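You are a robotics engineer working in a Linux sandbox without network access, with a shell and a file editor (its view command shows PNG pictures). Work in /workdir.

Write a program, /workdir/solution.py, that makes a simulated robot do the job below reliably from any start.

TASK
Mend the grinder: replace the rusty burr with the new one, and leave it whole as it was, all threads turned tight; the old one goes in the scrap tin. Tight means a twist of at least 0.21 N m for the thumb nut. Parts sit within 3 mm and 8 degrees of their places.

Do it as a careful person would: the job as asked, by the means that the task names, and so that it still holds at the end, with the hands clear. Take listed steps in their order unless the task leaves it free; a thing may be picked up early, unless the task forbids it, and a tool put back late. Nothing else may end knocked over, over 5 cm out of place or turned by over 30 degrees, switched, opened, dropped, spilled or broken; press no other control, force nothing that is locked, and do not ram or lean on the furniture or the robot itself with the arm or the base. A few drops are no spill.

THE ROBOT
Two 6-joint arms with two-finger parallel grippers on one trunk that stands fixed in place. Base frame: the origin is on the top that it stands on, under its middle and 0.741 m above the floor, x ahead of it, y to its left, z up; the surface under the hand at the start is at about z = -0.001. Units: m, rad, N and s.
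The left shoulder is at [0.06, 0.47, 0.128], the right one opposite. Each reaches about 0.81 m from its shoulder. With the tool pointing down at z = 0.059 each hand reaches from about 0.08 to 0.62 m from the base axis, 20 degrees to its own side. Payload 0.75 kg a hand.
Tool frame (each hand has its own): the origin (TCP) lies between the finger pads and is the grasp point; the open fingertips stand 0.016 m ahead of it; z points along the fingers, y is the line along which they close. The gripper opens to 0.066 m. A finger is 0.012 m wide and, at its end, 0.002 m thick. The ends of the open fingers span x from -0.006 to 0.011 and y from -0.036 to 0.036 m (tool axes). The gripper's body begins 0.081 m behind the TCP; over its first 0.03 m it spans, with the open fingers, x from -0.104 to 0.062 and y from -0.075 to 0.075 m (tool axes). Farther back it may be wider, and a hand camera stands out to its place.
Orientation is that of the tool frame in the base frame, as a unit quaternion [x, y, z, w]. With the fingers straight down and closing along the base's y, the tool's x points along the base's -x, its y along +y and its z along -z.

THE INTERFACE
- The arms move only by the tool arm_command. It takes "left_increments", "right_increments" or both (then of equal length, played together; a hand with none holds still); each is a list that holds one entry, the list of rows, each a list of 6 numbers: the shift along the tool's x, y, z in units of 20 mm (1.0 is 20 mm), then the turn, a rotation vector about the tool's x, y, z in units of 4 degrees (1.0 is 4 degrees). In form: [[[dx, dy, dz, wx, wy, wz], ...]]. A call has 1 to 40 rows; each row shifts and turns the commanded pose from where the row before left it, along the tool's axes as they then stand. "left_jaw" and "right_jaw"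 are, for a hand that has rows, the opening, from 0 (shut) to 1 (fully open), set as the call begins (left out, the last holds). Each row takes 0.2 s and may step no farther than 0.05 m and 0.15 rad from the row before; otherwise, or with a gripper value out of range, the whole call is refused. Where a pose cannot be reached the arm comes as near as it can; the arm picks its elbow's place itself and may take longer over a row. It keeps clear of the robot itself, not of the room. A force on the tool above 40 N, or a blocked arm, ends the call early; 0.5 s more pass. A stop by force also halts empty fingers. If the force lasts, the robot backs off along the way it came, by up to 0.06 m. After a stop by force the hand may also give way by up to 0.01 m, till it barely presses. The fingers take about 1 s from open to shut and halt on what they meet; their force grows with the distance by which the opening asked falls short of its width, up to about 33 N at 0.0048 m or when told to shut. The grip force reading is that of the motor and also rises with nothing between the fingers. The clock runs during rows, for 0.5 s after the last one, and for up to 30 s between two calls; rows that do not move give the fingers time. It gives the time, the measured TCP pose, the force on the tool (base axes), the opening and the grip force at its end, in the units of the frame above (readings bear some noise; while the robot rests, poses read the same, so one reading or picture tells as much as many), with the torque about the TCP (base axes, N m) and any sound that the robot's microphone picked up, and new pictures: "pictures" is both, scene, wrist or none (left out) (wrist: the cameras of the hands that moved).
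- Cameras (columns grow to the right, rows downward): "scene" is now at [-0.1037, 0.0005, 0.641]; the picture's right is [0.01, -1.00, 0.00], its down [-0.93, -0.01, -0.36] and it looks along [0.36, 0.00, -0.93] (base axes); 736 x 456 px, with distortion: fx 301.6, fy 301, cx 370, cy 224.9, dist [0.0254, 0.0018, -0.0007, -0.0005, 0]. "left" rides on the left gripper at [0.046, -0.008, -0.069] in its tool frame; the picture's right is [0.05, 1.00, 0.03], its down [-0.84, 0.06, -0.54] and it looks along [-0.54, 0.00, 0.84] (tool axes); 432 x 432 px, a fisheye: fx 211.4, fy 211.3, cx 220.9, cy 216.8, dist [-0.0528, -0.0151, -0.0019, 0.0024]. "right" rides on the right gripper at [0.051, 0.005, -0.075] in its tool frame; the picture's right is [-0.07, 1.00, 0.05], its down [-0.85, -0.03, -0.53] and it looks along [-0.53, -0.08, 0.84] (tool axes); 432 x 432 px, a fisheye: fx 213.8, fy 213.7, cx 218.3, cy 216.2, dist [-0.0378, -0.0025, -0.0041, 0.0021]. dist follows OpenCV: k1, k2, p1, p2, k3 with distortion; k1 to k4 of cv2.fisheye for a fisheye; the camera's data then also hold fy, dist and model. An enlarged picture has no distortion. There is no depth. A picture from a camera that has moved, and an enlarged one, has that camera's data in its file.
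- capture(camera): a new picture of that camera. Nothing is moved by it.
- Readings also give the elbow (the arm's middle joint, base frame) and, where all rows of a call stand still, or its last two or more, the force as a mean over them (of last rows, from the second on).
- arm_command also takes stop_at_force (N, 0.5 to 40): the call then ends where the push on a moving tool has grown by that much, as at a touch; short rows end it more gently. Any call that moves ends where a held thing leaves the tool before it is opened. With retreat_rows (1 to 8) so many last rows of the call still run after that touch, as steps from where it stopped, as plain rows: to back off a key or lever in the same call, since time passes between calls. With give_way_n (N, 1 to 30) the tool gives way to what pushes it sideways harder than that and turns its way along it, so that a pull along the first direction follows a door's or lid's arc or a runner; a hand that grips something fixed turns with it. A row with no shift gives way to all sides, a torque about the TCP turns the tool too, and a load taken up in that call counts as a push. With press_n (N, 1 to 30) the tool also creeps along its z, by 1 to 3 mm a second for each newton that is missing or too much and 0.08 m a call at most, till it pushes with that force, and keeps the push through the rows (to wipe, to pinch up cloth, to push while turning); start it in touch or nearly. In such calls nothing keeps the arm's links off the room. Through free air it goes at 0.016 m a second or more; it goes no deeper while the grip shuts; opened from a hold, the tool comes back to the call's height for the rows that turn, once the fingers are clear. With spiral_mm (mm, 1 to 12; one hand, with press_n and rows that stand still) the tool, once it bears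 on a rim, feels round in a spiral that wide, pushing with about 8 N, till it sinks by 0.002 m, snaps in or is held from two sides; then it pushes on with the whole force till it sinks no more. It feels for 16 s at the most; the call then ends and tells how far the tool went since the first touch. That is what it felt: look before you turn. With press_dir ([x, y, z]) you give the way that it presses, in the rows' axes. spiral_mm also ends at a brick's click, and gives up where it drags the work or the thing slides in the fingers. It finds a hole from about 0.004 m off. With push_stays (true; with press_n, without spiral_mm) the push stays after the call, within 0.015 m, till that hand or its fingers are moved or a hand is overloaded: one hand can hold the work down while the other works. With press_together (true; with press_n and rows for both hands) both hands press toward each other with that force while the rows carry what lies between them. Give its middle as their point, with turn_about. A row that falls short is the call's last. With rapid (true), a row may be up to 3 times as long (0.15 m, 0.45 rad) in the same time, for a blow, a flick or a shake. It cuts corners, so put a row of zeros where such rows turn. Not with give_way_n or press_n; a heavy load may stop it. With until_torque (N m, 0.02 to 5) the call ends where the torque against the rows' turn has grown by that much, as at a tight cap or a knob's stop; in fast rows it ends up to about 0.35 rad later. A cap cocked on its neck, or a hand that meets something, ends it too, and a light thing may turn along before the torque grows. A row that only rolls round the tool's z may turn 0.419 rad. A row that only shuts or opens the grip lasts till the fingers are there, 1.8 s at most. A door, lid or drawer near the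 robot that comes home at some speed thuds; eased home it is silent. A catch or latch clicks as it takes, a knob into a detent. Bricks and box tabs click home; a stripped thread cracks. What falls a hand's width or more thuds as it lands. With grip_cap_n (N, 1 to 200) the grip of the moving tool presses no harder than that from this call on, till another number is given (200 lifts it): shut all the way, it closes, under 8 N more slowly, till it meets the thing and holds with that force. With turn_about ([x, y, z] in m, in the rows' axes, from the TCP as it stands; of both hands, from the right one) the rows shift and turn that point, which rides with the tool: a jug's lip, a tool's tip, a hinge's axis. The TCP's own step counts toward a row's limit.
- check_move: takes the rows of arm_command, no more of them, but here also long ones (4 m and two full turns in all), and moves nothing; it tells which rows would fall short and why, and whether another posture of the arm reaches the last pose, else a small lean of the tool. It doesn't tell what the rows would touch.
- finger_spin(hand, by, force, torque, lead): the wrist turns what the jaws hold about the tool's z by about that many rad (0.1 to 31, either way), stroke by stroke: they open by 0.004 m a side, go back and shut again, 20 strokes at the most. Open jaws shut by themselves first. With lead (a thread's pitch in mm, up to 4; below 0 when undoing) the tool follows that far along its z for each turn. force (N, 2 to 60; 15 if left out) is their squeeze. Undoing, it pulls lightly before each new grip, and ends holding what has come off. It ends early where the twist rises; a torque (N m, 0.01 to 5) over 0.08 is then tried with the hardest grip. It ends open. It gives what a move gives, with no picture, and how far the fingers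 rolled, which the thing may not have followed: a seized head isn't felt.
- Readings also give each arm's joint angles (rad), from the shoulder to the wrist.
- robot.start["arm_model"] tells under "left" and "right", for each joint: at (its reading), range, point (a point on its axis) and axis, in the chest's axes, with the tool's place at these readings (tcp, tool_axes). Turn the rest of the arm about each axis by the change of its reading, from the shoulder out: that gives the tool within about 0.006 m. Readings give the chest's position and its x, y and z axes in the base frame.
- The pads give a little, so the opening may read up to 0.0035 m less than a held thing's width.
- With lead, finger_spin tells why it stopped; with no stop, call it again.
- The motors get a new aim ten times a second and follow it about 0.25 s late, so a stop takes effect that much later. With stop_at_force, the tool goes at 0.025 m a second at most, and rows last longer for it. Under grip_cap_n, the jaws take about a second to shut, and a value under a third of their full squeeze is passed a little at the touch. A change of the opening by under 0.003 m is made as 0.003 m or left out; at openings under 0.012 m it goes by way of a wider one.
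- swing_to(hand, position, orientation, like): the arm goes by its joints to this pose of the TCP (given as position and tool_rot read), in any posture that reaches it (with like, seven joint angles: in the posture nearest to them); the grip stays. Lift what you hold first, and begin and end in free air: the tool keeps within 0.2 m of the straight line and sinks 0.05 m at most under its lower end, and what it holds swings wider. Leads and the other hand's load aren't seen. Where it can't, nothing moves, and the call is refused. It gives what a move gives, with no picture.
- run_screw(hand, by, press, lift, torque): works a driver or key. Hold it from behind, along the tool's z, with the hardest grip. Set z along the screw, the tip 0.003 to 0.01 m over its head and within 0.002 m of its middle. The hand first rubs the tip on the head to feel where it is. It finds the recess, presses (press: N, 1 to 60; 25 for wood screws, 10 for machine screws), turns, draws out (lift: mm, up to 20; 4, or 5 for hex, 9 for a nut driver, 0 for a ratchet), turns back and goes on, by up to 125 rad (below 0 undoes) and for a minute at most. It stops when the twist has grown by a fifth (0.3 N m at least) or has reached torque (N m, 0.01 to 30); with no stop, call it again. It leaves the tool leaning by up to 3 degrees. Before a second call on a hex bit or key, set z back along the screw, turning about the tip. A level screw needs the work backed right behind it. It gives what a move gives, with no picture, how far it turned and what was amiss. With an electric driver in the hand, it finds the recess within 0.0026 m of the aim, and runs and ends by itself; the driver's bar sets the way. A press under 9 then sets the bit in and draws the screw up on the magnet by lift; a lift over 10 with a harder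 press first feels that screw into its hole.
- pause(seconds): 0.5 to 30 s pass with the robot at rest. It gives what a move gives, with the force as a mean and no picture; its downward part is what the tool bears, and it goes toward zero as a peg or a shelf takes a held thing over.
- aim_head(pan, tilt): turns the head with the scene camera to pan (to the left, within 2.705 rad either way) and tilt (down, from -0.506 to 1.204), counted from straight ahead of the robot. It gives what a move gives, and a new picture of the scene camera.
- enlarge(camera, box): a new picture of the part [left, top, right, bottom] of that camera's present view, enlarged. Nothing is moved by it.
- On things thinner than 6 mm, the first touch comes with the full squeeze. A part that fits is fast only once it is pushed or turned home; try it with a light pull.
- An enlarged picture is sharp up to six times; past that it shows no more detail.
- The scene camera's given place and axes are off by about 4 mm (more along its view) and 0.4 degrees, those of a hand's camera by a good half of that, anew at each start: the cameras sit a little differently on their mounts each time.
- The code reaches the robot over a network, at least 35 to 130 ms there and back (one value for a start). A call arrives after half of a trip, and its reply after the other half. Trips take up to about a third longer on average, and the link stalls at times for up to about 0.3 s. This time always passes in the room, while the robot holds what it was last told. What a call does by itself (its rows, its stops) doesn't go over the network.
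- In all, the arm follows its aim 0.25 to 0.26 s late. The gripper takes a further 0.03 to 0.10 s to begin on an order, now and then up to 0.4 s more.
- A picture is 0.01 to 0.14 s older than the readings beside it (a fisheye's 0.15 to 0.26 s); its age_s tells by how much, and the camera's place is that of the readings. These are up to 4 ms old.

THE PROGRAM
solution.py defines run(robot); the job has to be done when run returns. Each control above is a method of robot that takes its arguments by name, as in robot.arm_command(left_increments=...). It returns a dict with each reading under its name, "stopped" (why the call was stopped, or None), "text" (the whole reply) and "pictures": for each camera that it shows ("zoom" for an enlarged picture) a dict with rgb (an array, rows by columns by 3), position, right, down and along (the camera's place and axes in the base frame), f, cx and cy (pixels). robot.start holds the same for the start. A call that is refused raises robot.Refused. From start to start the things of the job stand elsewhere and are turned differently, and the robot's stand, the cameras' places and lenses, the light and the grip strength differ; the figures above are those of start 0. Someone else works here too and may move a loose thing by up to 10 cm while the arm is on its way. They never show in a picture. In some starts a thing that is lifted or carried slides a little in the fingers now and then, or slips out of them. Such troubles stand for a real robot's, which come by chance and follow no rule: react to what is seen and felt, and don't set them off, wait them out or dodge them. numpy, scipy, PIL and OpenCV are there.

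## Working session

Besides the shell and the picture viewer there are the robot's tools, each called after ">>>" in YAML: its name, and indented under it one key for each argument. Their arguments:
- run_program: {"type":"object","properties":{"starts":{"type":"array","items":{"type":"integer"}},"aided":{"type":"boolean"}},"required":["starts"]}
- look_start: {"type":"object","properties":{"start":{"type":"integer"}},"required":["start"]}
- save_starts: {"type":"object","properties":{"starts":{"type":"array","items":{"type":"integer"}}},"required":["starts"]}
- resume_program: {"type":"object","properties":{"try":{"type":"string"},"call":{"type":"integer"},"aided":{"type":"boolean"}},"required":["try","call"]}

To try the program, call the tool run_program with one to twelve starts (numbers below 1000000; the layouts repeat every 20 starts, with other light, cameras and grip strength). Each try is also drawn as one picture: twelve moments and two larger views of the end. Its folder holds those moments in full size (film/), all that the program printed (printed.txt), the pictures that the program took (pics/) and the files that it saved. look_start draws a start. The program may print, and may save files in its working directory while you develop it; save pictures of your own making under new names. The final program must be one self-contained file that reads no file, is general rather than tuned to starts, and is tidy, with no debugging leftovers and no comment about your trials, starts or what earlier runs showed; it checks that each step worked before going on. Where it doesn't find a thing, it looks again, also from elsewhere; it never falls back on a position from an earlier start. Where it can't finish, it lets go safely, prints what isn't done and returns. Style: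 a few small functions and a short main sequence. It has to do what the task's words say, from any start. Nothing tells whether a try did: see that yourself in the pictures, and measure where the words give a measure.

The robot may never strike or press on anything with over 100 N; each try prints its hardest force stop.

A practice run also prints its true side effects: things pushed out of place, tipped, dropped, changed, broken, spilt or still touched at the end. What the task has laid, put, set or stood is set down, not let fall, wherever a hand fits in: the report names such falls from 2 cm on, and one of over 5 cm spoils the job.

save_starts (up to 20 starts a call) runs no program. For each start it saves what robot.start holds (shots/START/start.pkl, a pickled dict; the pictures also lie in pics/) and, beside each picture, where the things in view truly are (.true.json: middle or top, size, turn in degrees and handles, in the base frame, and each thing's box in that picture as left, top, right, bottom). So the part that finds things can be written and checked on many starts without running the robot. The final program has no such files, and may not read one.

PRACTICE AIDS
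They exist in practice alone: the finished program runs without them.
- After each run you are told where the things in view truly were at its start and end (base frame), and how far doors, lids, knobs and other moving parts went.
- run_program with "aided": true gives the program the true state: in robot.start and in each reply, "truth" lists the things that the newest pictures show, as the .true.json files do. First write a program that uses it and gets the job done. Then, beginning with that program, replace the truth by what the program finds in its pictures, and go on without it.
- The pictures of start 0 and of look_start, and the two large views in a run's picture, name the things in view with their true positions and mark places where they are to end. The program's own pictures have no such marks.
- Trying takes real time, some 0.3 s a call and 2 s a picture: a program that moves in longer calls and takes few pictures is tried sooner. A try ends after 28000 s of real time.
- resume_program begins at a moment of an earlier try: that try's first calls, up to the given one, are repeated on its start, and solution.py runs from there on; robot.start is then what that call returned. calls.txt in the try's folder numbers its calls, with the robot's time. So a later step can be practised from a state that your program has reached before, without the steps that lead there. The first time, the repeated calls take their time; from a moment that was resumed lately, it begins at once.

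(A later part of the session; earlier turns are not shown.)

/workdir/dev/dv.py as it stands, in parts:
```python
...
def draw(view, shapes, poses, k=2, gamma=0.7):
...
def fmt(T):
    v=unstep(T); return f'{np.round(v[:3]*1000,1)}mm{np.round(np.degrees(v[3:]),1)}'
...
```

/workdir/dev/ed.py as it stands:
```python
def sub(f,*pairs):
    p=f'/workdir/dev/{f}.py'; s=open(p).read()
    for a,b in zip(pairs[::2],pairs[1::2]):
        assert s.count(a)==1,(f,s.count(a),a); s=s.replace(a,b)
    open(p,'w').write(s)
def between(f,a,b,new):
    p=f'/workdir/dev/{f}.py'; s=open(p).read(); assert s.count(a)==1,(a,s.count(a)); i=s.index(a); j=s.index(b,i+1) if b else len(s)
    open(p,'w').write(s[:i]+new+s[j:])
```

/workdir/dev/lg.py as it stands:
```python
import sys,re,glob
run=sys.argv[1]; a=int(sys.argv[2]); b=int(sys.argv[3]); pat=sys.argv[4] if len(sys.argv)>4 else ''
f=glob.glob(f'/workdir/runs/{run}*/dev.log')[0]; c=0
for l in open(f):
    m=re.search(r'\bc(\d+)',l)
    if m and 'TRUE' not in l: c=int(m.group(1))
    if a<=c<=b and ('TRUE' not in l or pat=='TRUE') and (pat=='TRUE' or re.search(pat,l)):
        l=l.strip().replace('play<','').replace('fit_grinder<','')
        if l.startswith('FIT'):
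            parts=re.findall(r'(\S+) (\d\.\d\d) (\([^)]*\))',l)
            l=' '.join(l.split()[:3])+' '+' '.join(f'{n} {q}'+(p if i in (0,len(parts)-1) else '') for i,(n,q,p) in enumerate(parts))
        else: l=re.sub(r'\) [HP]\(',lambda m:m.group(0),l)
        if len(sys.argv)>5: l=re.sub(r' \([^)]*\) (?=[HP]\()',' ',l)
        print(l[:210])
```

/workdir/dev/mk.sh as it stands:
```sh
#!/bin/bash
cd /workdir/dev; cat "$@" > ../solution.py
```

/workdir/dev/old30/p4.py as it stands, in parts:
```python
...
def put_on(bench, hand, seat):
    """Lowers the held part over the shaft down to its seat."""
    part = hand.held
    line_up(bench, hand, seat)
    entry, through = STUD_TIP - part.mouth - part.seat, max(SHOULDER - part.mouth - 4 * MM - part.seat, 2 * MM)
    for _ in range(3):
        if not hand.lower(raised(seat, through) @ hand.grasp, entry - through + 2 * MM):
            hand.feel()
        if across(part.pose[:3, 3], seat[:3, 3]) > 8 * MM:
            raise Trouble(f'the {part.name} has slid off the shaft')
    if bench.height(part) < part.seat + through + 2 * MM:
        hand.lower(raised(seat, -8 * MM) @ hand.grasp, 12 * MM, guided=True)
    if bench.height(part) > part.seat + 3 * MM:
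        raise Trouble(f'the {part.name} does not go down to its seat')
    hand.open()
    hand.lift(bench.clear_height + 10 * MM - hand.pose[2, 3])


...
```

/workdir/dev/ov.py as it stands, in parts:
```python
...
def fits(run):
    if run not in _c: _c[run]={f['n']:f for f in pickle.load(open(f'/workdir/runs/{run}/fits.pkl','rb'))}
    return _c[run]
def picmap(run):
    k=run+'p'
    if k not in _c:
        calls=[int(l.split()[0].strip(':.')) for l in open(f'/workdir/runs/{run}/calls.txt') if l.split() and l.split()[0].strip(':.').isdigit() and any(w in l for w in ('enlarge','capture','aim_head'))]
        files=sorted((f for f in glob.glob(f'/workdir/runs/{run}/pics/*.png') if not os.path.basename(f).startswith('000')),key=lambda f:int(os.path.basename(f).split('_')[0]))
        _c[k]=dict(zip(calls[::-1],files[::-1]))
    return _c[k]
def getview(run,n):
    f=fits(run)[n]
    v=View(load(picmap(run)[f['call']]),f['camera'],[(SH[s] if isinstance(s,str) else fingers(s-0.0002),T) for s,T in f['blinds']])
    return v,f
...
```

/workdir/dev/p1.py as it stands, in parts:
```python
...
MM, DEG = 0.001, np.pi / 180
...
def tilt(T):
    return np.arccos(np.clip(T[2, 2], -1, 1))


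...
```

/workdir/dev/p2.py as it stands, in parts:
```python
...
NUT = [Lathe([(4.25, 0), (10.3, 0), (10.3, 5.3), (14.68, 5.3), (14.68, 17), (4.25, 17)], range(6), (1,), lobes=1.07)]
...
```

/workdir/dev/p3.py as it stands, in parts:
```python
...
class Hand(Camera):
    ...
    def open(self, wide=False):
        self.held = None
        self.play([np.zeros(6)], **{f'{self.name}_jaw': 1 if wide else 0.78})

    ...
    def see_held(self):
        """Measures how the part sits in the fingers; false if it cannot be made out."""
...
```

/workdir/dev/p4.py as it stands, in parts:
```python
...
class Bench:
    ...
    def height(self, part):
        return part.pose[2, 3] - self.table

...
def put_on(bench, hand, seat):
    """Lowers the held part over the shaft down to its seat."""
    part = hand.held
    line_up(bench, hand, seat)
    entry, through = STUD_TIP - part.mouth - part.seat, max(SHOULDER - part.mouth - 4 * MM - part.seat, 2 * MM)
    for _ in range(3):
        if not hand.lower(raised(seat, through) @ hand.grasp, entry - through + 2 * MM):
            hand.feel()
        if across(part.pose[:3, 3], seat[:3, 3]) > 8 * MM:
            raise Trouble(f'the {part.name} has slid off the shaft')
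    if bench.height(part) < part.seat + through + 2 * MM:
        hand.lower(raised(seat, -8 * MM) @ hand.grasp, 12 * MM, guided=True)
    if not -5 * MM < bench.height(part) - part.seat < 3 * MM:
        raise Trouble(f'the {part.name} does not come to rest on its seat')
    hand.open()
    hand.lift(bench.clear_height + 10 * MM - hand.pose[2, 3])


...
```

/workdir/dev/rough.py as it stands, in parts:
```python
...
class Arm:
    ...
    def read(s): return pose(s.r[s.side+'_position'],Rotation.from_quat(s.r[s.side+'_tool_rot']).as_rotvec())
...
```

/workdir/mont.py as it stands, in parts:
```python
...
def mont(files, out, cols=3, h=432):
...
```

View /workdir/runs/032_start45/film.png

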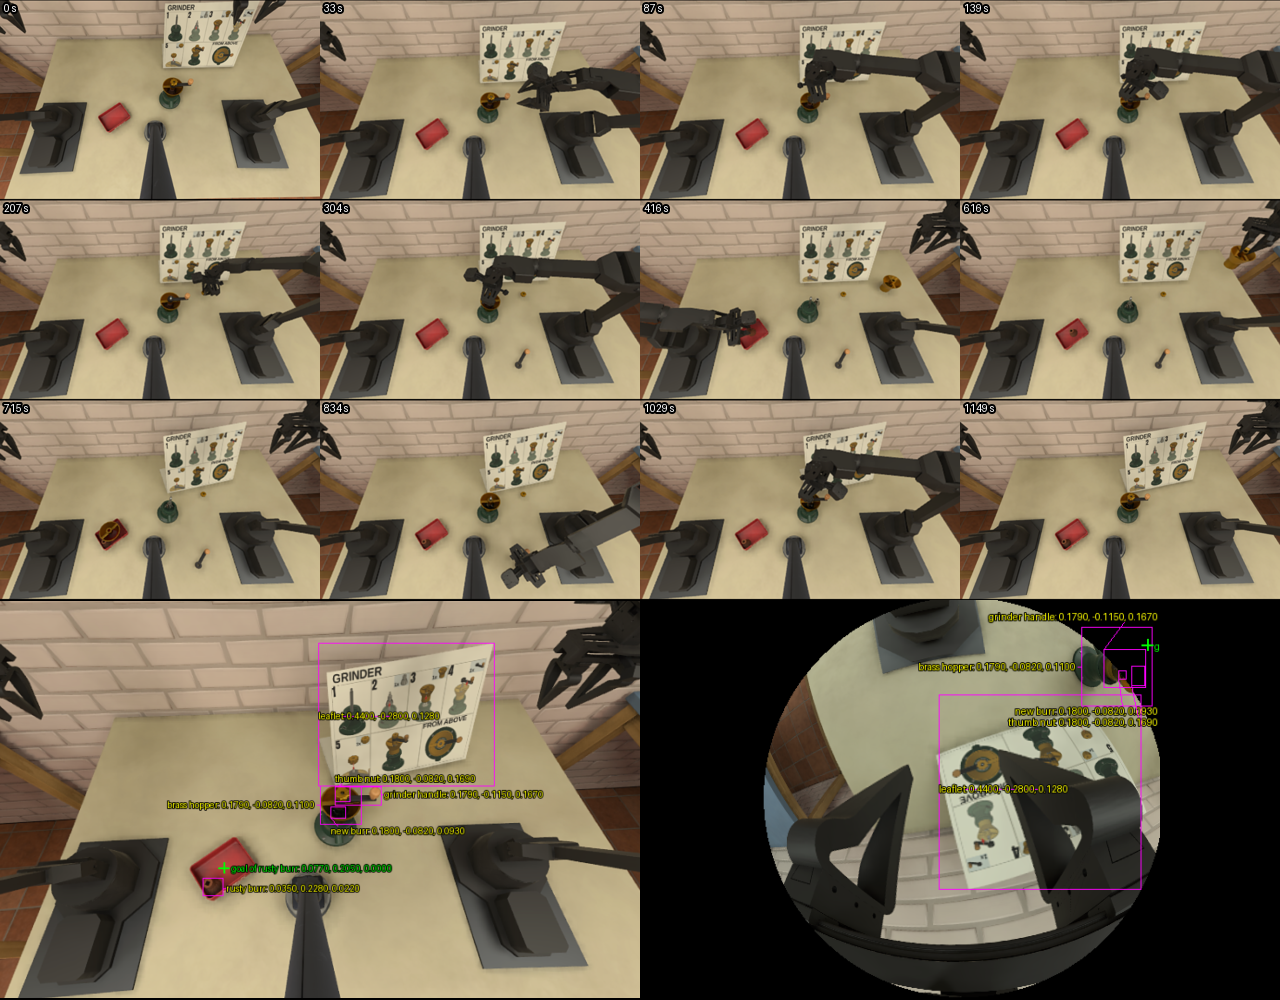

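```bash
cd /workdir/dev; python3 - <<'E'
import sys; sys.argv=['x']
from ov import *
m=picmap('032_start45'); ks=[k for k in sorted(m) if 455<=k<=512]; print([(k,os.path.basename(m[k])) for k in ks])
mont([np.array(Image.open(m[k]).convert('RGB')) for k in ks[:4]],'v1.png',4,330)
E
python3 lg.py 032_start45 453 510 'move<go|move<lift' | sed -E 's/ [HP]\(.*F\[/ F[/' | cut -c1-100
python3 - <<'E'
from ed import *
sub('p4',"""    if not -5 * MM < bench.height(part) - part.seat < 3 * MM:
""","""    if bench.height(part) > part.seat + 3 * MM:
        hand.see_held()  # it may have slid in the fingers
    if not -5 * MM < bench.height(part) - part.seat < 3 * MM:
""")
E
```

```text
[(463, '503_zoom.png'), (465, '505_zoom.png'), (468, '508_zoom.png'), (509, '550_scene.png'), (510, '551_zoom.png'), (511, '552_zoom.png'), (512, '553_zoom.png')]
c454 t608 r move<lift (317.1,-570.7,61.6|h-25.1 t-3.4,-0.2) F[ 1  0 -8] M0.04 w22.7
c455 t609 r move<lift (322.1,-570.5,84.2|h-24.6 t-3.1,-2.0) F[ 2 -1 -9] M-0.03 w22.7
c456 t610 r move<lift (322.5,-570.4,99.4|h-24.7 t-3.0,-2.3) F[ 1 -1 -8] M0.06 w22.7
c457 t611 r move<lift (322.1,-570.5,113.8|h-25.3 t-3.1,-1.8) F[ 1  0 -8] M0.02 w22.7
c458 t612 r move<lift (321.4,-569.1,126.3|h-25.1 t-3.0,-2.3) F[ 1  0 -8] M0.02 w22.7
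c459 t613 r move<lift (322.5,-568.1,141.6|h-24.8 t-3.0,-2.3) F[ 2 -1 -7] M-0.02 w22.7
c460 t616 r move<go (321.9,-566.4,257.8|h-25.1 t-2.9,-2.8) F[-2  1 -7] M-0.03 w22.7
c461 t622 r move<go (176.2,-37.0,247.0|h66.2 t-1.7,0.9) F[ -3 -14 -10] M0.00 w22.7
c466 t627 r move<go (175.1,-79.4,250.8|h68.7 t-0.3,0.6) F[ 2 12  2] M-0.08 w22.7
c501 t659 r move<go (178.4,-83.1,266.2|h68.1 t0.2,-1.2) F[ -2 -10 -10] M0.01 w22.7
c502 t660 r move<go (178.7,-80.8,280.4|h68.3 t0.6,-2.6) F[ -2  -6 -10] M-0.02 w22.7
c503 t664 r move<go (269.2,-470.5,303.4|h0.3 t1.9,0.4) F[-4  0 -9] M-0.04 w22.7
c504 t665 r move<go (271.1,-470.6,309.5|h-0.0 t0.2,0.4) F[-3 -1 -6] M0.01 w22.7
c506 t671 r move<go (216.9,-49.1,259.1|h68.0 t-1.2,0.5) F[ 0 -2 -1] M-0.02 w51.2 stopped in row 22 (
c507 t678 r move<go (267.5,-472.3,304.7|h0.1 t1.1,0.7) F[-4  2 -7] M-0.04 w51.2
c508 t678 r move<go (270.8,-470.4,310.2|h-0.1 t0.2,-0.1) F[-5  0 -6] M0.02 w51.2
```

View /workdir/dev/v1.png

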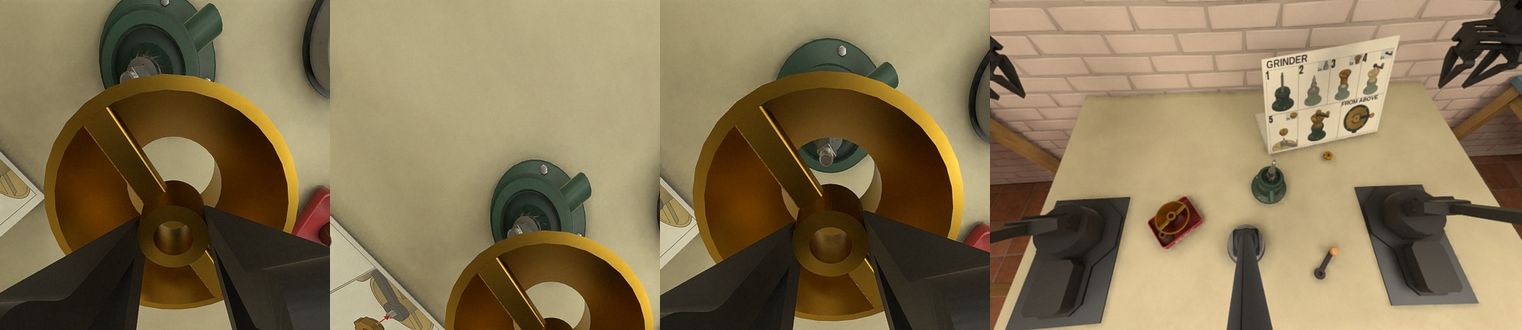

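```bash
cd /workdir/dev; ./mk.sh p1.py p2.py p3.py p4.py log.py && python3 -c "import ast;ast.parse(open('/workdir/solution.py').read())" && echo built
```

```text
built
```

>>> run_program:
  starts: [6,10,16,38,45,57,72,76,94,96,97,98]

```text
start 6: the program ran to its end; ended at 1558 s after 1265 calls; force stops 0; side effects: none; picture: runs/033_start6/film.png
truly, at the start (base frame, m): new burr middle [0.298, -0.115, 0.02], turned -39.0 degrees; brass hopper middle [0.376, -0.045, 0.112], turned -95.0 degrees; grinder handle middle [0.373, -0.079, 0.167], turned -95.0 degrees; thumb nut middle [0.376, -0.045, 0.174], turned 126.0 degrees; rusty burr middle [0.376, -0.045, 0.095], turned -95.0 degrees; scrap tin top [0.35, 0.134, 0.002], turned -91.0 degrees; scrap tin middle [0.35, 0.134, 0.012], turned -91.0 degrees
truly, at the end (base frame, m): new burr middle [0.376, -0.044, 0.095], turned -5.0 degrees; brass hopper middle [0.376, -0.046, 0.112], turned -96.0 degrees; grinder handle middle [0.372, -0.078, 0.169], turned -97.0 degrees; thumb nut middle [0.376, -0.045, 0.172], turned -114.0 degrees; rusty burr middle [0.352, 0.132, 0.024], turned -80.0 degrees; scrap tin top [0.35, 0.134, 0.002], turned -91.0 degrees; leaflet middle [0.635, -0.378, 0.131], turned -85.0 degrees
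The grinder is mended.
real 1547s cpu 106s

start 10: the program ran to its end; ended at 1598 s after 1223 calls; force stops 1, the hardest at 47 N; side effects: none; picture: runs/033_start10/film.png
truly, at the start (base frame, m): new burr middle [0.149, -0.279, 0.02], turned 21.0 degrees; brass hopper middle [0.172, -0.039, 0.112], turned -91.0 degrees; grinder handle middle [0.172, -0.074, 0.167], turned -91.0 degrees; thumb nut middle [0.172, -0.039, 0.174], turned -135.0 degrees; rusty burr middle [0.172, -0.039, 0.095], turned -91.0 degrees; scrap tin top [0.148, 0.155, 0.002], turned -90.0 degrees; leaflet middle [0.389, -0.281, 0.131], turned -95.0 degrees
truly, at the end (base frame, m): new burr middle [0.172, -0.04, 0.095], turned -1.0 degrees; brass hopper middle [0.172, -0.038, 0.112], turned -92.0 degrees; grinder handle middle [0.171, -0.074, 0.166], turned -91.0 degrees; thumb nut middle [0.0, -0.206, 0.013], turned -81.0 degrees; rusty burr middle [0.148, 0.15, 0.024], turned -81.0 degrees; scrap tin top [0.148, 0.155, 0.002], turned -90.0 degrees; leaflet middle [0.455, -0.289, 0.131], turned -80.0 degrees
[c186] Trouble: the hopper slipped out of the fingers.
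[c584] Trouble: the thumb nut is not where it should be.
[c623] Trouble: the thumb nut slipped out of the fingers.
[c664] Trouble: the thumb nut slipped out of the fingers.
[c814] Trouble: the thumb nut is not where it should be.
[c948] Trouble: the right arm does not get through.
[c1084] Trouble: the thumb nut is not where it should be.
[c1221] Trouble: the thumb nut is not where it should be.
Not done: put on the thumb nut; tighten the thumb nut; check that the rusty burr is still in the scrap tin.
real 1826s cpu 398s

start 16: the program ran to its end; ended at 1557 s after 1349 calls; force stops 0; side effects: none; picture: runs/033_start16/film.png
truly, at the start (base frame, m): new burr middle [0.335, -0.169, 0.018], turned -132.0 degrees; brass hopper middle [0.379, -0.031, 0.11], turned -92.0 degrees; grinder handle middle [0.378, -0.066, 0.165], turned -92.0 degrees; thumb nut middle [0.379, -0.031, 0.172], turned -160.0 degrees; rusty burr middle [0.379, -0.031, 0.093], turned -92.0 degrees; scrap tin top [0.291, 0.19, 0.0], turned -92.0 degrees; scrap tin middle [0.291, 0.19, 0.01], turned -92.0 degrees
truly, at the end (base frame, m): new burr middle [0.379, -0.031, 0.093], turned -93.0 degrees; brass hopper middle [0.378, -0.03, 0.11], turned -92.0 degrees; grinder handle middle [0.377, -0.064, 0.167], turned -93.0 degrees; thumb nut middle [0.379, -0.031, 0.17], turned -64.0 degrees; rusty burr middle [0.291, 0.189, 0.022], turned -141.0 degrees; scrap tin top [0.288, 0.196, 0.0], turned -90.0 degrees; scrap tin middle [0.288, 0.196, 0.01], turned -90.0 degrees
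[c490] Trouble: the rusty burr slipped out of the fingers.
[c534] Trouble: the rusty burr slipped out of the fingers.
The grinder is mended.
real 1613s cpu 134s

start 38: the program ran to its end; ended at 1369 s after 1110 calls; force stops 0; side effects: none; picture: runs/033_start38/film.png
truly, at the start (base frame, m): new burr middle [0.412, -0.168, 0.021], turned 45.0 degrees; brass hopper middle [0.348, -0.03, 0.113], turned -86.0 degrees; grinder handle middle [0.35, -0.064, 0.17], turned -86.0 degrees; thumb nut middle [0.348, -0.03, 0.172], turned -86.0 degrees; rusty burr middle [0.348, -0.03, 0.096], turned -86.0 degrees; scrap tin top [0.228, 0.162, 0.003], turned -125.0 degrees; scrap tin middle [0.228, 0.162, 0.013], turned -125.0 degrees; leaflet middle [0.578, -0.177, 0.131], turned -95.0 degrees
truly, at the end (base frame, m): new burr middle [0.348, -0.03, 0.096], turned 94.0 degrees; brass hopper middle [0.349, -0.029, 0.113], turned -86.0 degrees; grinder handle middle [0.35, -0.063, 0.17], turned -88.0 degrees; thumb nut middle [0.348, -0.03, 0.172], turned -60.0 degrees; rusty burr middle [0.237, 0.154, 0.025], turned -81.0 degrees; scrap tin top [0.228, 0.162, 0.003], turned -125.0 degrees
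The grinder is mended.
real 1427s cpu 97s

start 45: the program ran to its end; ended at 1009 s after 730 calls; force stops 0; side effects: none; picture: runs/033_start45/film.png
truly, at the start (base frame, m): new burr middle [0.24, -0.139, 0.018], turned -174.0 degrees; brass hopper middle [0.18, -0.082, 0.11], turned -89.0 degrees; grinder handle middle [0.18, -0.116, 0.167], turned -89.0 degrees; thumb nut middle [0.18, -0.082, 0.169], turned -89.0 degrees; rusty burr middle [0.18, -0.082, 0.093], turned -89.0 degrees; scrap tin top [0.079, 0.203, 0.0], turned -53.0 degrees; leaflet middle [0.479, -0.264, 0.128], turned -90.0 degrees
truly, at the end (base frame, m): new burr middle [0.18, -0.082, 0.093], turned -89.0 degrees; brass hopper middle [0.179, -0.081, 0.11], turned -90.0 degrees; grinder handle middle [0.179, -0.115, 0.167], turned -91.0 degrees; thumb nut middle [0.18, -0.082, 0.169], turned -153.0 degrees; rusty burr middle [0.083, 0.202, 0.022], turned -97.0 degrees; scrap tin top [0.079, 0.203, 0.0], turned -53.0 degrees; leaflet middle [0.479, -0.264, 0.128], turned -90.0 degrees
The grinder is mended.
real 1123s cpu 97s

start 57: the program ran to its end; ended at 1429 s after 1145 calls; force stops 0; side effects: none; picture: runs/033_start57/film.png
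truly, at the start (base frame, m): new burr middle [0.08, -0.076, 0.022], turned -77.0 degrees; brass hopper middle [0.147, 0.036, 0.114], turned -83.0 degrees; grinder handle middle [0.15, 0.003, 0.171], turned -83.0 degrees; thumb nut middle [0.147, 0.036, 0.173], turned -83.0 degrees; rusty burr middle [0.147, 0.036, 0.097], turned -83.0 degrees; scrap tin top [0.111, 0.21, 0.004], turned -82.0 degrees; leaflet middle [0.375, -0.223, 0.132], turned -83.0 degrees; scrap tin middle [0.111, 0.21, 0.014], turned -82.0 degrees
truly, at the end (base frame, m): new burr middle [0.146, 0.036, 0.097], turned -84.0 degrees; brass hopper middle [0.146, 0.037, 0.114], turned -85.0 degrees; grinder handle middle [0.15, 0.003, 0.171], turned -85.0 degrees; thumb nut middle [0.147, 0.036, 0.173], turned -13.0 degrees; rusty burr middle [0.114, 0.211, 0.026], turned -78.0 degrees; scrap tin top [0.111, 0.21, 0.004], turned -82.0 degrees; leaflet middle [0.375, -0.223, 0.132], turned -83.0 degrees; scrap tin middle [0.111, 0.21, 0.014], turned -82.0 degrees
[c780] Trouble: the thumb nut slipped out of the fingers.
The grinder is mended.
real 1522s cpu 115s

start 72: the program ran to its end; ended at 1044 s after 736 calls; force stops 0; side effects: none; picture: runs/033_start72/film.png
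truly, at the start (base frame, m): new burr middle [0.068, -0.196, 0.012], turned 13.0 degrees; brass hopper middle [0.149, 0.002, 0.104], turned -87.0 degrees; grinder handle middle [0.15, -0.031, 0.161], turned -87.0 degrees; thumb nut middle [0.149, 0.002, 0.164], turned -87.0 degrees; rusty burr middle [0.149, 0.002, 0.087], turned -87.0 degrees; scrap tin top [0.183, 0.158, -0.006], turned -96.0 degrees; leaflet middle [0.434, -0.321, 0.123], turned -98.0 degrees; scrap tin middle [0.183, 0.158, 0.004], turned -96.0 degrees
truly, at the end (base frame, m): new burr middle [0.149, 0.003, 0.087], turned 3.0 degrees; brass hopper middle [0.15, 0.003, 0.104], turned -87.0 degrees; grinder handle middle [0.15, -0.031, 0.161], turned -89.0 degrees; thumb nut middle [0.149, 0.002, 0.164], turned 118.0 degrees; rusty burr middle [0.184, 0.151, 0.016], turned -80.0 degrees; scrap tin top [0.183, 0.158, -0.006], turned -96.0 degrees; leaflet middle [0.434, -0.321, 0.123], turned -98.0 degrees
[c575] Trouble: the thumb nut slipped out of the fingers.
The grinder is mended.
real 1132s cpu 100s

start 76: the program ran to its end; ended at 1534 s after 1228 calls; force stops 0; side effects: none; picture: runs/033_start76/film.png
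truly, at the start (base frame, m): new burr middle [0.335, -0.17, 0.018], turned -132.0 degrees; brass hopper middle [0.379, -0.031, 0.11], turned -92.0 degrees; grinder handle middle [0.378, -0.066, 0.165], turned -92.0 degrees; thumb nut middle [0.379, -0.031, 0.172], turned -160.0 degrees; rusty burr middle [0.379, -0.031, 0.093], turned -92.0 degrees; scrap tin top [0.291, 0.19, 0.0], turned -92.0 degrees; scrap tin middle [0.291, 0.19, 0.01], turned -92.0 degrees
truly, at the end (base frame, m): new burr middle [0.379, -0.031, 0.093], turned -92.0 degrees; brass hopper middle [0.379, -0.03, 0.11], turned -92.0 degrees; grinder handle middle [0.377, -0.064, 0.167], turned -93.0 degrees; thumb nut middle [0.379, -0.031, 0.17], turned -64.0 degrees; rusty burr middle [0.298, 0.185, 0.022], turned -81.0 degrees; scrap tin top [0.291, 0.19, 0.0], turned -92.0 degrees; scrap tin middle [0.291, 0.19, 0.01], turned -92.0 degrees
The grinder is mended.
real 1566s cpu 103s

start 94: the program ran to its end; ended at 2179 s after 1116 calls; force stops 0; side effects: spicemill hopper is still touched; picture: runs/033_start94/film.png
truly, at the start (base frame, m): new burr middle [0.143, -0.249, 0.016], turned -13.0 degrees; brass hopper middle [0.162, -0.098, 0.108], turned -85.0 degrees; grinder handle middle [0.164, -0.131, 0.165], turned -85.0 degrees; thumb nut middle [0.162, -0.098, 0.167], turned -85.0 degrees; rusty burr middle [0.162, -0.098, 0.091], turned -85.0 degrees; scrap tin top [0.023, 0.179, -0.002], turned -35.0 degrees; leaflet middle [0.439, -0.213, 0.126], turned -102.0 degrees
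truly, at the end (base frame, m): new burr middle [0.161, -0.097, 0.091], turned 5.0 degrees; brass hopper middle [0.268, -0.466, 0.289], turned -105.0 degrees; grinder handle middle [0.325, -0.547, 0.012], turned -179.0 degrees; thumb nut middle [-0.062, -0.219, 0.002], turned -177.0 degrees; rusty burr middle [0.019, 0.168, 0.02], turned -100.0 degrees; scrap tin top [0.023, 0.179, -0.002], turned -35.0 degrees; leaflet middle [0.445, -0.213, 0.126], turned -101.0 degrees
[c424] Trouble: the hopper slipped out of the fingers.
[c498] Trouble: the hopper is not where it should be.
[c628] Trouble: the hopper is nowhere to be seen.
[c762] Trouble: the hopper is not where it should be.
[c841] Trouble: the hopper is not where it should be.
[c977] Trouble: the hopper is not where it should be.
[c1114] Trouble: the hopper is not where it should be.
Not done: put on the hopper; put on the crank; put on the thumb nut; tighten the thumb nut; check that the rusty burr is still in the scrap tin.
real 4007s cpu 1580s

start 96: the program ran to its end; ended at 1522 s after 1311 calls; force stops 0; side effects: none; picture: runs/033_start96/film.png
truly, at the start (base frame, m): new burr middle [0.335, -0.169, 0.018], turned -132.0 degrees; brass hopper middle [0.379, -0.031, 0.11], turned -92.0 degrees; grinder handle middle [0.378, -0.066, 0.165], turned -92.0 degrees; thumb nut middle [0.379, -0.031, 0.172], turned -160.0 degrees; rusty burr middle [0.379, -0.031, 0.093], turned -92.0 degrees; scrap tin top [0.291, 0.19, 0.0], turned -92.0 degrees; scrap tin middle [0.291, 0.19, 0.01], turned -92.0 degrees; leaflet middle [0.653, -0.331, 0.129], turned -98.0 degrees
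truly, at the end (base frame, m): new burr middle [0.379, -0.031, 0.093], turned -92.0 degrees; brass hopper middle [0.38, -0.03, 0.11], turned -93.0 degrees; grinder handle middle [0.376, -0.064, 0.167], turned -95.0 degrees; thumb nut middle [0.379, -0.031, 0.17], turned -78.0 degrees; rusty burr middle [0.292, 0.185, 0.022], turned -80.0 degrees; scrap tin top [0.291, 0.19, 0.0], turned -92.0 degrees; scrap tin middle [0.291, 0.19, 0.01], turned -92.0 degrees
The grinder is mended.
real 1532s cpu 122s

start 97: the program ran to its end; ended at 1414 s after 1082 calls; force stops 0; side effects: none; picture: runs/033_start97/film.png
truly, at the start (base frame, m): new burr middle [0.08, -0.076, 0.022], turned -77.0 degrees; brass hopper middle [0.147, 0.036, 0.114], turned -83.0 degrees; grinder handle middle [0.15, 0.003, 0.171], turned -83.0 degrees; thumb nut middle [0.147, 0.036, 0.173], turned -83.0 degrees; rusty burr middle [0.147, 0.036, 0.097], turned -83.0 degrees; scrap tin top [0.111, 0.21, 0.004], turned -82.0 degrees; leaflet middle [0.375, -0.223, 0.132], turned -83.0 degrees; scrap tin middle [0.111, 0.21, 0.014], turned -82.0 degrees
truly, at the end (base frame, m): new burr middle [0.147, 0.036, 0.097], turned -84.0 degrees; brass hopper middle [0.147, 0.037, 0.114], turned -86.0 degrees; grinder handle middle [0.149, 0.003, 0.171], turned -86.0 degrees; thumb nut middle [0.147, 0.036, 0.173], turned -13.0 degrees; rusty burr middle [0.114, 0.207, 0.026], turned -78.0 degrees; scrap tin top [0.111, 0.21, 0.004], turned -82.0 degrees; leaflet middle [0.375, -0.223, 0.132], turned -83.0 degrees; scrap tin middle [0.111, 0.21, 0.014], turned -82.0 degrees
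The grinder is mended.
real 1452s cpu 103s

start 98: the program ran to its end; ended at 1445 s after 1106 calls; force stops 0; side effects: none; picture: runs/033_start98/film.png
truly, at the start (base frame, m): new burr middle [0.412, -0.168, 0.021], turned 45.0 degrees; brass hopper middle [0.348, -0.03, 0.113], turned -86.0 degrees; grinder handle middle [0.35, -0.064, 0.17], turned -86.0 degrees; thumb nut middle [0.348, -0.03, 0.172], turned -86.0 degrees; rusty burr middle [0.348, -0.03, 0.096], turned -86.0 degrees; scrap tin top [0.228, 0.162, 0.003], turned -125.0 degrees; scrap tin middle [0.228, 0.162, 0.013], turned -125.0 degrees; leaflet middle [0.578, -0.178, 0.131], turned -95.0 degrees
truly, at the end (base frame, m): new burr middle [0.349, -0.03, 0.096], turned 4.0 degrees; brass hopper middle [0.348, -0.029, 0.113], turned -87.0 degrees; grinder handle middle [0.35, -0.063, 0.17], turned -88.0 degrees; thumb nut middle [0.348, -0.03, 0.172], turned -74.0 degrees; rusty burr middle [0.234, 0.152, 0.025], turned -81.0 degrees; scrap tin top [0.228, 0.162, 0.003], turned -125.0 degrees; scrap tin middle [0.228, 0.162, 0.013], turned -125.0 degrees
[c528] Trouble: the new burr is not where it should be.
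The grinder is mended.
real 1500s cpu 110s
```

```bash
cd /workdir/dev; python3 lg.py 033_start94 405 427 '' s | grep -v 'rest<' | cut -c1-190 | tail -16; echo; python3 lg.py 033_start10 664 1222 'TROUBLE|close|stopped|look_again|sight<find' s | awk '!/^FIT/ || $5+0>0.66 || (/look_again/ && $5+0>0.45)' | cut -c1-130 | head -32; python3 - <<'E'
import sys; sys.argv=['x']
from ov import *
ims=[]
m=picmap('033_start94'); ims.append(np.array(Image.open(sorted(glob.glob('/workdir/runs/033_start94/pics/*right.png'),key=lambda f:int(os.path.basename(f).split('_')[0]))[1]).convert('RGB')))
F=fits('033_start10')
for c in (814,1084):
    n=[n for n,f in F.items() if f['call']==c][0]; v,f=getview('033_start10',n); ims.append(draw(v,[NUT],f['guesses'])); print(fmt(f['guesses'][0]))
m=picmap('033_start10'); ims.append(np.array(Image.open([m[k] for k in sorted(m) if k>664 and 'scene' in m[k]][0]).convert('RGB'))[:,200:656])
mont(ims,'v1.png',4,390)
E
```

```text
c412 t568 r move<lower H(167.1,75.8,79.8|h140.2 t-1.3,-10.4) F[1 0 4] M0.00 w52.1
c413 t569 r move<lower H(167.3,75.5,76.3|h140.2 t-1.4,-10.4) F[0 1 4] M-0.02 w52.1
c414 t570 r move<lower H(166.3,76.9,74.8|h140.0 t-1.5,-10.8) F[1 1 4] M-0.01 w52.1
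c415 t570 r move<lower H(167.4,75.9,72.3|h139.9 t-1.5,-10.6) F[0 2 4] M0.03 w52.1
c416 t571 r move<lower H(166.7,76.9,70.3|h140.0 t-1.6,-10.8) F[1 1 5] M0.00 w52.1
c417 t572 r move<lower H(166.0,77.3,68.8|h140.0 t-1.5,-10.9) F[0 1 4] M-0.02 w52.1
c418 t573 r move<lower H(166.5,76.8,67.5|h140.0 t-1.5,-10.9) F[1 1 5] M-0.01 w52.1
c419 t574 r close<pick_up H(166.1,76.6,66.3|h140.5 t-1.7,-10.9) F[1 2 5] M0.06 w22.8
c420 t575 r move<lift P(174.1,70.2,4.4|h-15.1 t0.3,-1.4) F[ 1  1 -8] M-0.01 w22.8
c421 t576 r move<lift P(172.3,75.0,27.3|h-15.2 t1.3,-0.6) F[ 1  0 -9] M-0.05 w22.8
c422 t578 r move<lift P(171.3,73.3,40.2|h-15.3 t1.4,-0.2) F[ 2  0 -9] M-0.01 w22.8
c424 t580 r open<note H(171.8,69.2,124.2|h140.8 t-1.5,-11.4) F[ 0 -1 -1] M-0.02 w51.2
TROUBLE c424 the hopper slipped out of the fingers
c424 t579 r move<lift H(171.8,69.2,124.2|h140.8 t-1.5,-11.4) F[ 0 -1 -1] M-0.02 w51.2 stopped in row 2 (right hand): the held thing left the tool; the comma
c425 t583 r move<go H(172.7,67.8,225.8|h140.9 t-1.3,-10.6) F[ 1  0 -5] M0.00 w51.2
c426 t586 r move<go H(380.1,79.2,318.8|h85.6 t1.2,-0.7) F[-4  2 -6] M-0.06 w51.2

TROUBLE c664 the thumb nut slipped out of the fingers
c664 t872 r move<go H(225.6,-132.9,135.7|h177.2 t1.1,0.3) F[ 2 -2  0] M0.00 w51.0 stopped in row 4 (right hand): the held thing le
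FIT361 c668 sight<find<mount nut 0.90(-2.7,1.4,0.3|h-12.5 t0.1,0.0)
FIT362 c668 sight<find<mount nut 0.89(-2.0,2.3,0.3|h9.8 t0.1,-0.0)
FIT363 c668 sight<find<mount nut 0.67(-3.4,0.2,-0.4|h12.7 t-0.5,0.9)
FIT364 c668 sight<find<mount nut 0.67(-3.1,1.5,-0.4|h-9.7 t-0.5,0.7)
FIT371 c670 sight<find<mount nut 0.89(-2.7,1.4,0.3|h-12.3 t0.0,-0.0)
FIT372 c670 sight<find<mount nut 0.89(-1.9,2.3,0.4|h10.0 t0.0,-0.0)
FIT409 c685 sight<look_again<pick_up nut 0.90(-9.3,-7.6,7.9|h-2.9 t2.4,-2.9)
FIT410 c685 sight<look_again<pick_up nut 0.90(-11.5,-3.5,7.9|h19.5 t-0.6,-3.8)
FIT411 c685 sight<look_again<pick_up nut 0.82(-10.5,8.4,-13.4|h2.9 t2.1,2.9)
FIT413 c689 sight<look_again<pick_up nut 0.85(1.7,0.8,-1.8|h-0.0 t-0.2,-0.4)
c700 t917 r close<pick_up H(201.5,-190.2,3.0|h-117.8 t1.2,34.4) F[-4 -1 11] M-0.09 w28.1
FIT415 c742 sight<look_again<set_down nut 0.87(2.3,-1.5,-1.6|h1.5 t0.5,1.7)
FIT416 c746 sight<find<stand_ready nut 0.72(-0.5,-9.4,3.6|h-0.1 t0.8,0.2)
FIT417 c754 sight<look_again<pick_up nut 0.80(-12.5,-4.6,15.4|h-1.1 t-0.9,-3.4)
FIT418 c754 sight<look_again<pick_up nut 0.77(-13.1,0.4,15.5|h2.1 t-2.0,-2.5)
FIT419 c754 sight<look_again<pick_up nut 0.68(-10.2,6.2,-21.4|h-1.6 t-0.7,4.0)
FIT420 c754 sight<look_again<pick_up nut 0.69(-4.6,10.1,-21.6|h2.5 t1.8,3.0)
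FIT421 c759 sight<look_again<pick_up nut 0.75(-0.7,1.2,-1.6|h-5.1 t-0.5,-1.9)
c768 t1004 r close<pick_up H(159.1,-288.0,13.9|h171.1 t3.8,-5.8) F[ 0 -1  6] M-0.01 w16.7
FIT423 c803 sight<look_again<set_down nut 0.82(1.1,-1.4,-0.6|h3.5 t-1.0,-1.7)
FIT424 c807 sight<find<stand_ready nut 0.78(-0.1,4.0,-6.9|h-2.2 t1.9,1.5)
TROUBLE c814 the thumb nut is not where it should be
c948 t1253 r move<go H(368.5,285.9,184.6|h124.1 t-4.7,21.6) F[-8 -1 -3] M0.01 w51.7 stopped in row 9 (right hand): the force on th
TROUBLE c948 the right arm does not get through
FIT910 c1084 sight<look_again<pick_up nut 0.46(1.8,-3.1,-4.4|h-2.2 t0.7,2.3)
TROUBLE c1084 the thumb nut is not where it should be
FIT1138 c1208 sight<find<mount nut 1.00(0.3,0.2,4.3|h0.0 t2.2,-4.6)
FIT1139 c1208 sight<find<mount nut 1.00(0.4,-0.0,4.3|h0.1 t0.3,-5.1)
TROUBLE c1221 the thumb nut is not where it should be
[  10.2 -199.6   14.2]mm[ 122.1    8.2 -121.8]
[   1.1 -202.5   14.6]mm[ 66.9 100.7 118.5]
```

View /workdir/dev/v1.png

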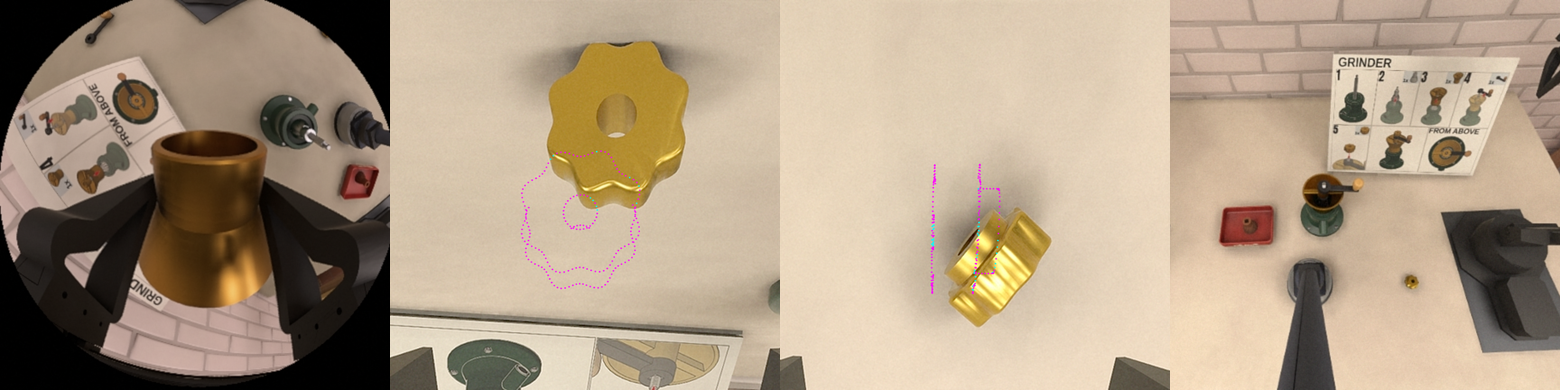

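```bash
cd /workdir/dev; python3 lg.py 033_start94 427 498 'close|open' s | cut -c1-110; python3 - <<'E'
import sys; sys.argv=['x']
from ov import *
F=fits('033_start10'); ims=[]
for a,b in ((814,948),(948,1084),(1084,1221)):
    top={}
    for f in F.values():
        if a<f['call']<b and 'find' in f['who'] and f['shares'][0]>top.get(f['call'],{'shares':[0.6]})['shares'][0]: top[f['call']]=f
    L=sorted(top.values(),key=lambda f:-f['shares'][0])
    print([(f['call'],round(float(f['shares'][0]),2),np.round(f['poses'][0][:3,3]*1e3).astype(int).tolist()) for f in L[:6]])
    v,f=getview('033_start10',L[0]['n']); ims.append(draw(v,[NUT],f['poses']))
    near=[f for f in F.values() if a<f['call']<b and norm(f['guesses'][0][:2,3]-(0,-0.206))<0.03]
    print('  near',[(f['call'],round(float(f['shares'][0]),2),round(tilt(f['guesses'][0])/DEG)) for f in near][:12])
v,f=getview('033_start10',near[0]['n']); ims.append(draw(v,[NUT],f['poses']))
mont(ims,'v1.png',4,330)
E
```

```text
c442 t641 r open<pick_up H(380.0,79.4,319.3|h85.6 t1.2,-0.4) F[-2  0 -2] M-0.02 w66.0
c460 t667 r close<pick_up H(179.0,97.5,29.9|h72.5 t-0.9,-18.7) F[0 0 2] M0.08 w53.5
c491 t704 r open<set_down H(552.7,261.1,30.2|h38.3 t29.6,-19.2) F[-2  3  8] M-0.17 w53.8
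[(938, 0.64, [426, -439, 14]), (932, 0.63, [424, -439, 15])]
  near [(824, 0.36, 180), (824, 0.33, 180), (824, 0.35, 0), (824, 0.29, 0), (825, 0.26, 0), (825, 0.27, 0), (825, 0.36, 180), (825, 0.34, 180), (864, 0.52, 90), (864, 0.5, 90), (864, 0.52, 90), (864, 0.57, 90)]
[(999, 0.62, [1, -203, 15])]
  near [(956, 0.32, 180), (956, 0.34, 180), (956, 0.31, 0), (956, 0.29, 0), (958, 0.32, 0), (958, 0.29, 0), (958, 0.35, 180), (958, 0.34, 180), (997, 0.52, 90), (997, 0.53, 90), (997, 0.54, 90), (997, 0.57, 90)]
[(1208, 1.0, [46, -301, 14]), (1133, 0.61, [17, -185, 14])]
  near [(1093, 0.35, 180), (1093, 0.34, 180), (1093, 0.31, 0), (1093, 0.28, 0), (1094, 0.33, 0), (1094, 0.3, 0), (1094, 0.36, 180), (1094, 0.33, 180), (1133, 0.53, 90), (1133, 0.61, 90), (1133, 0.45, 90), (1133, 0.61, 90)]
```

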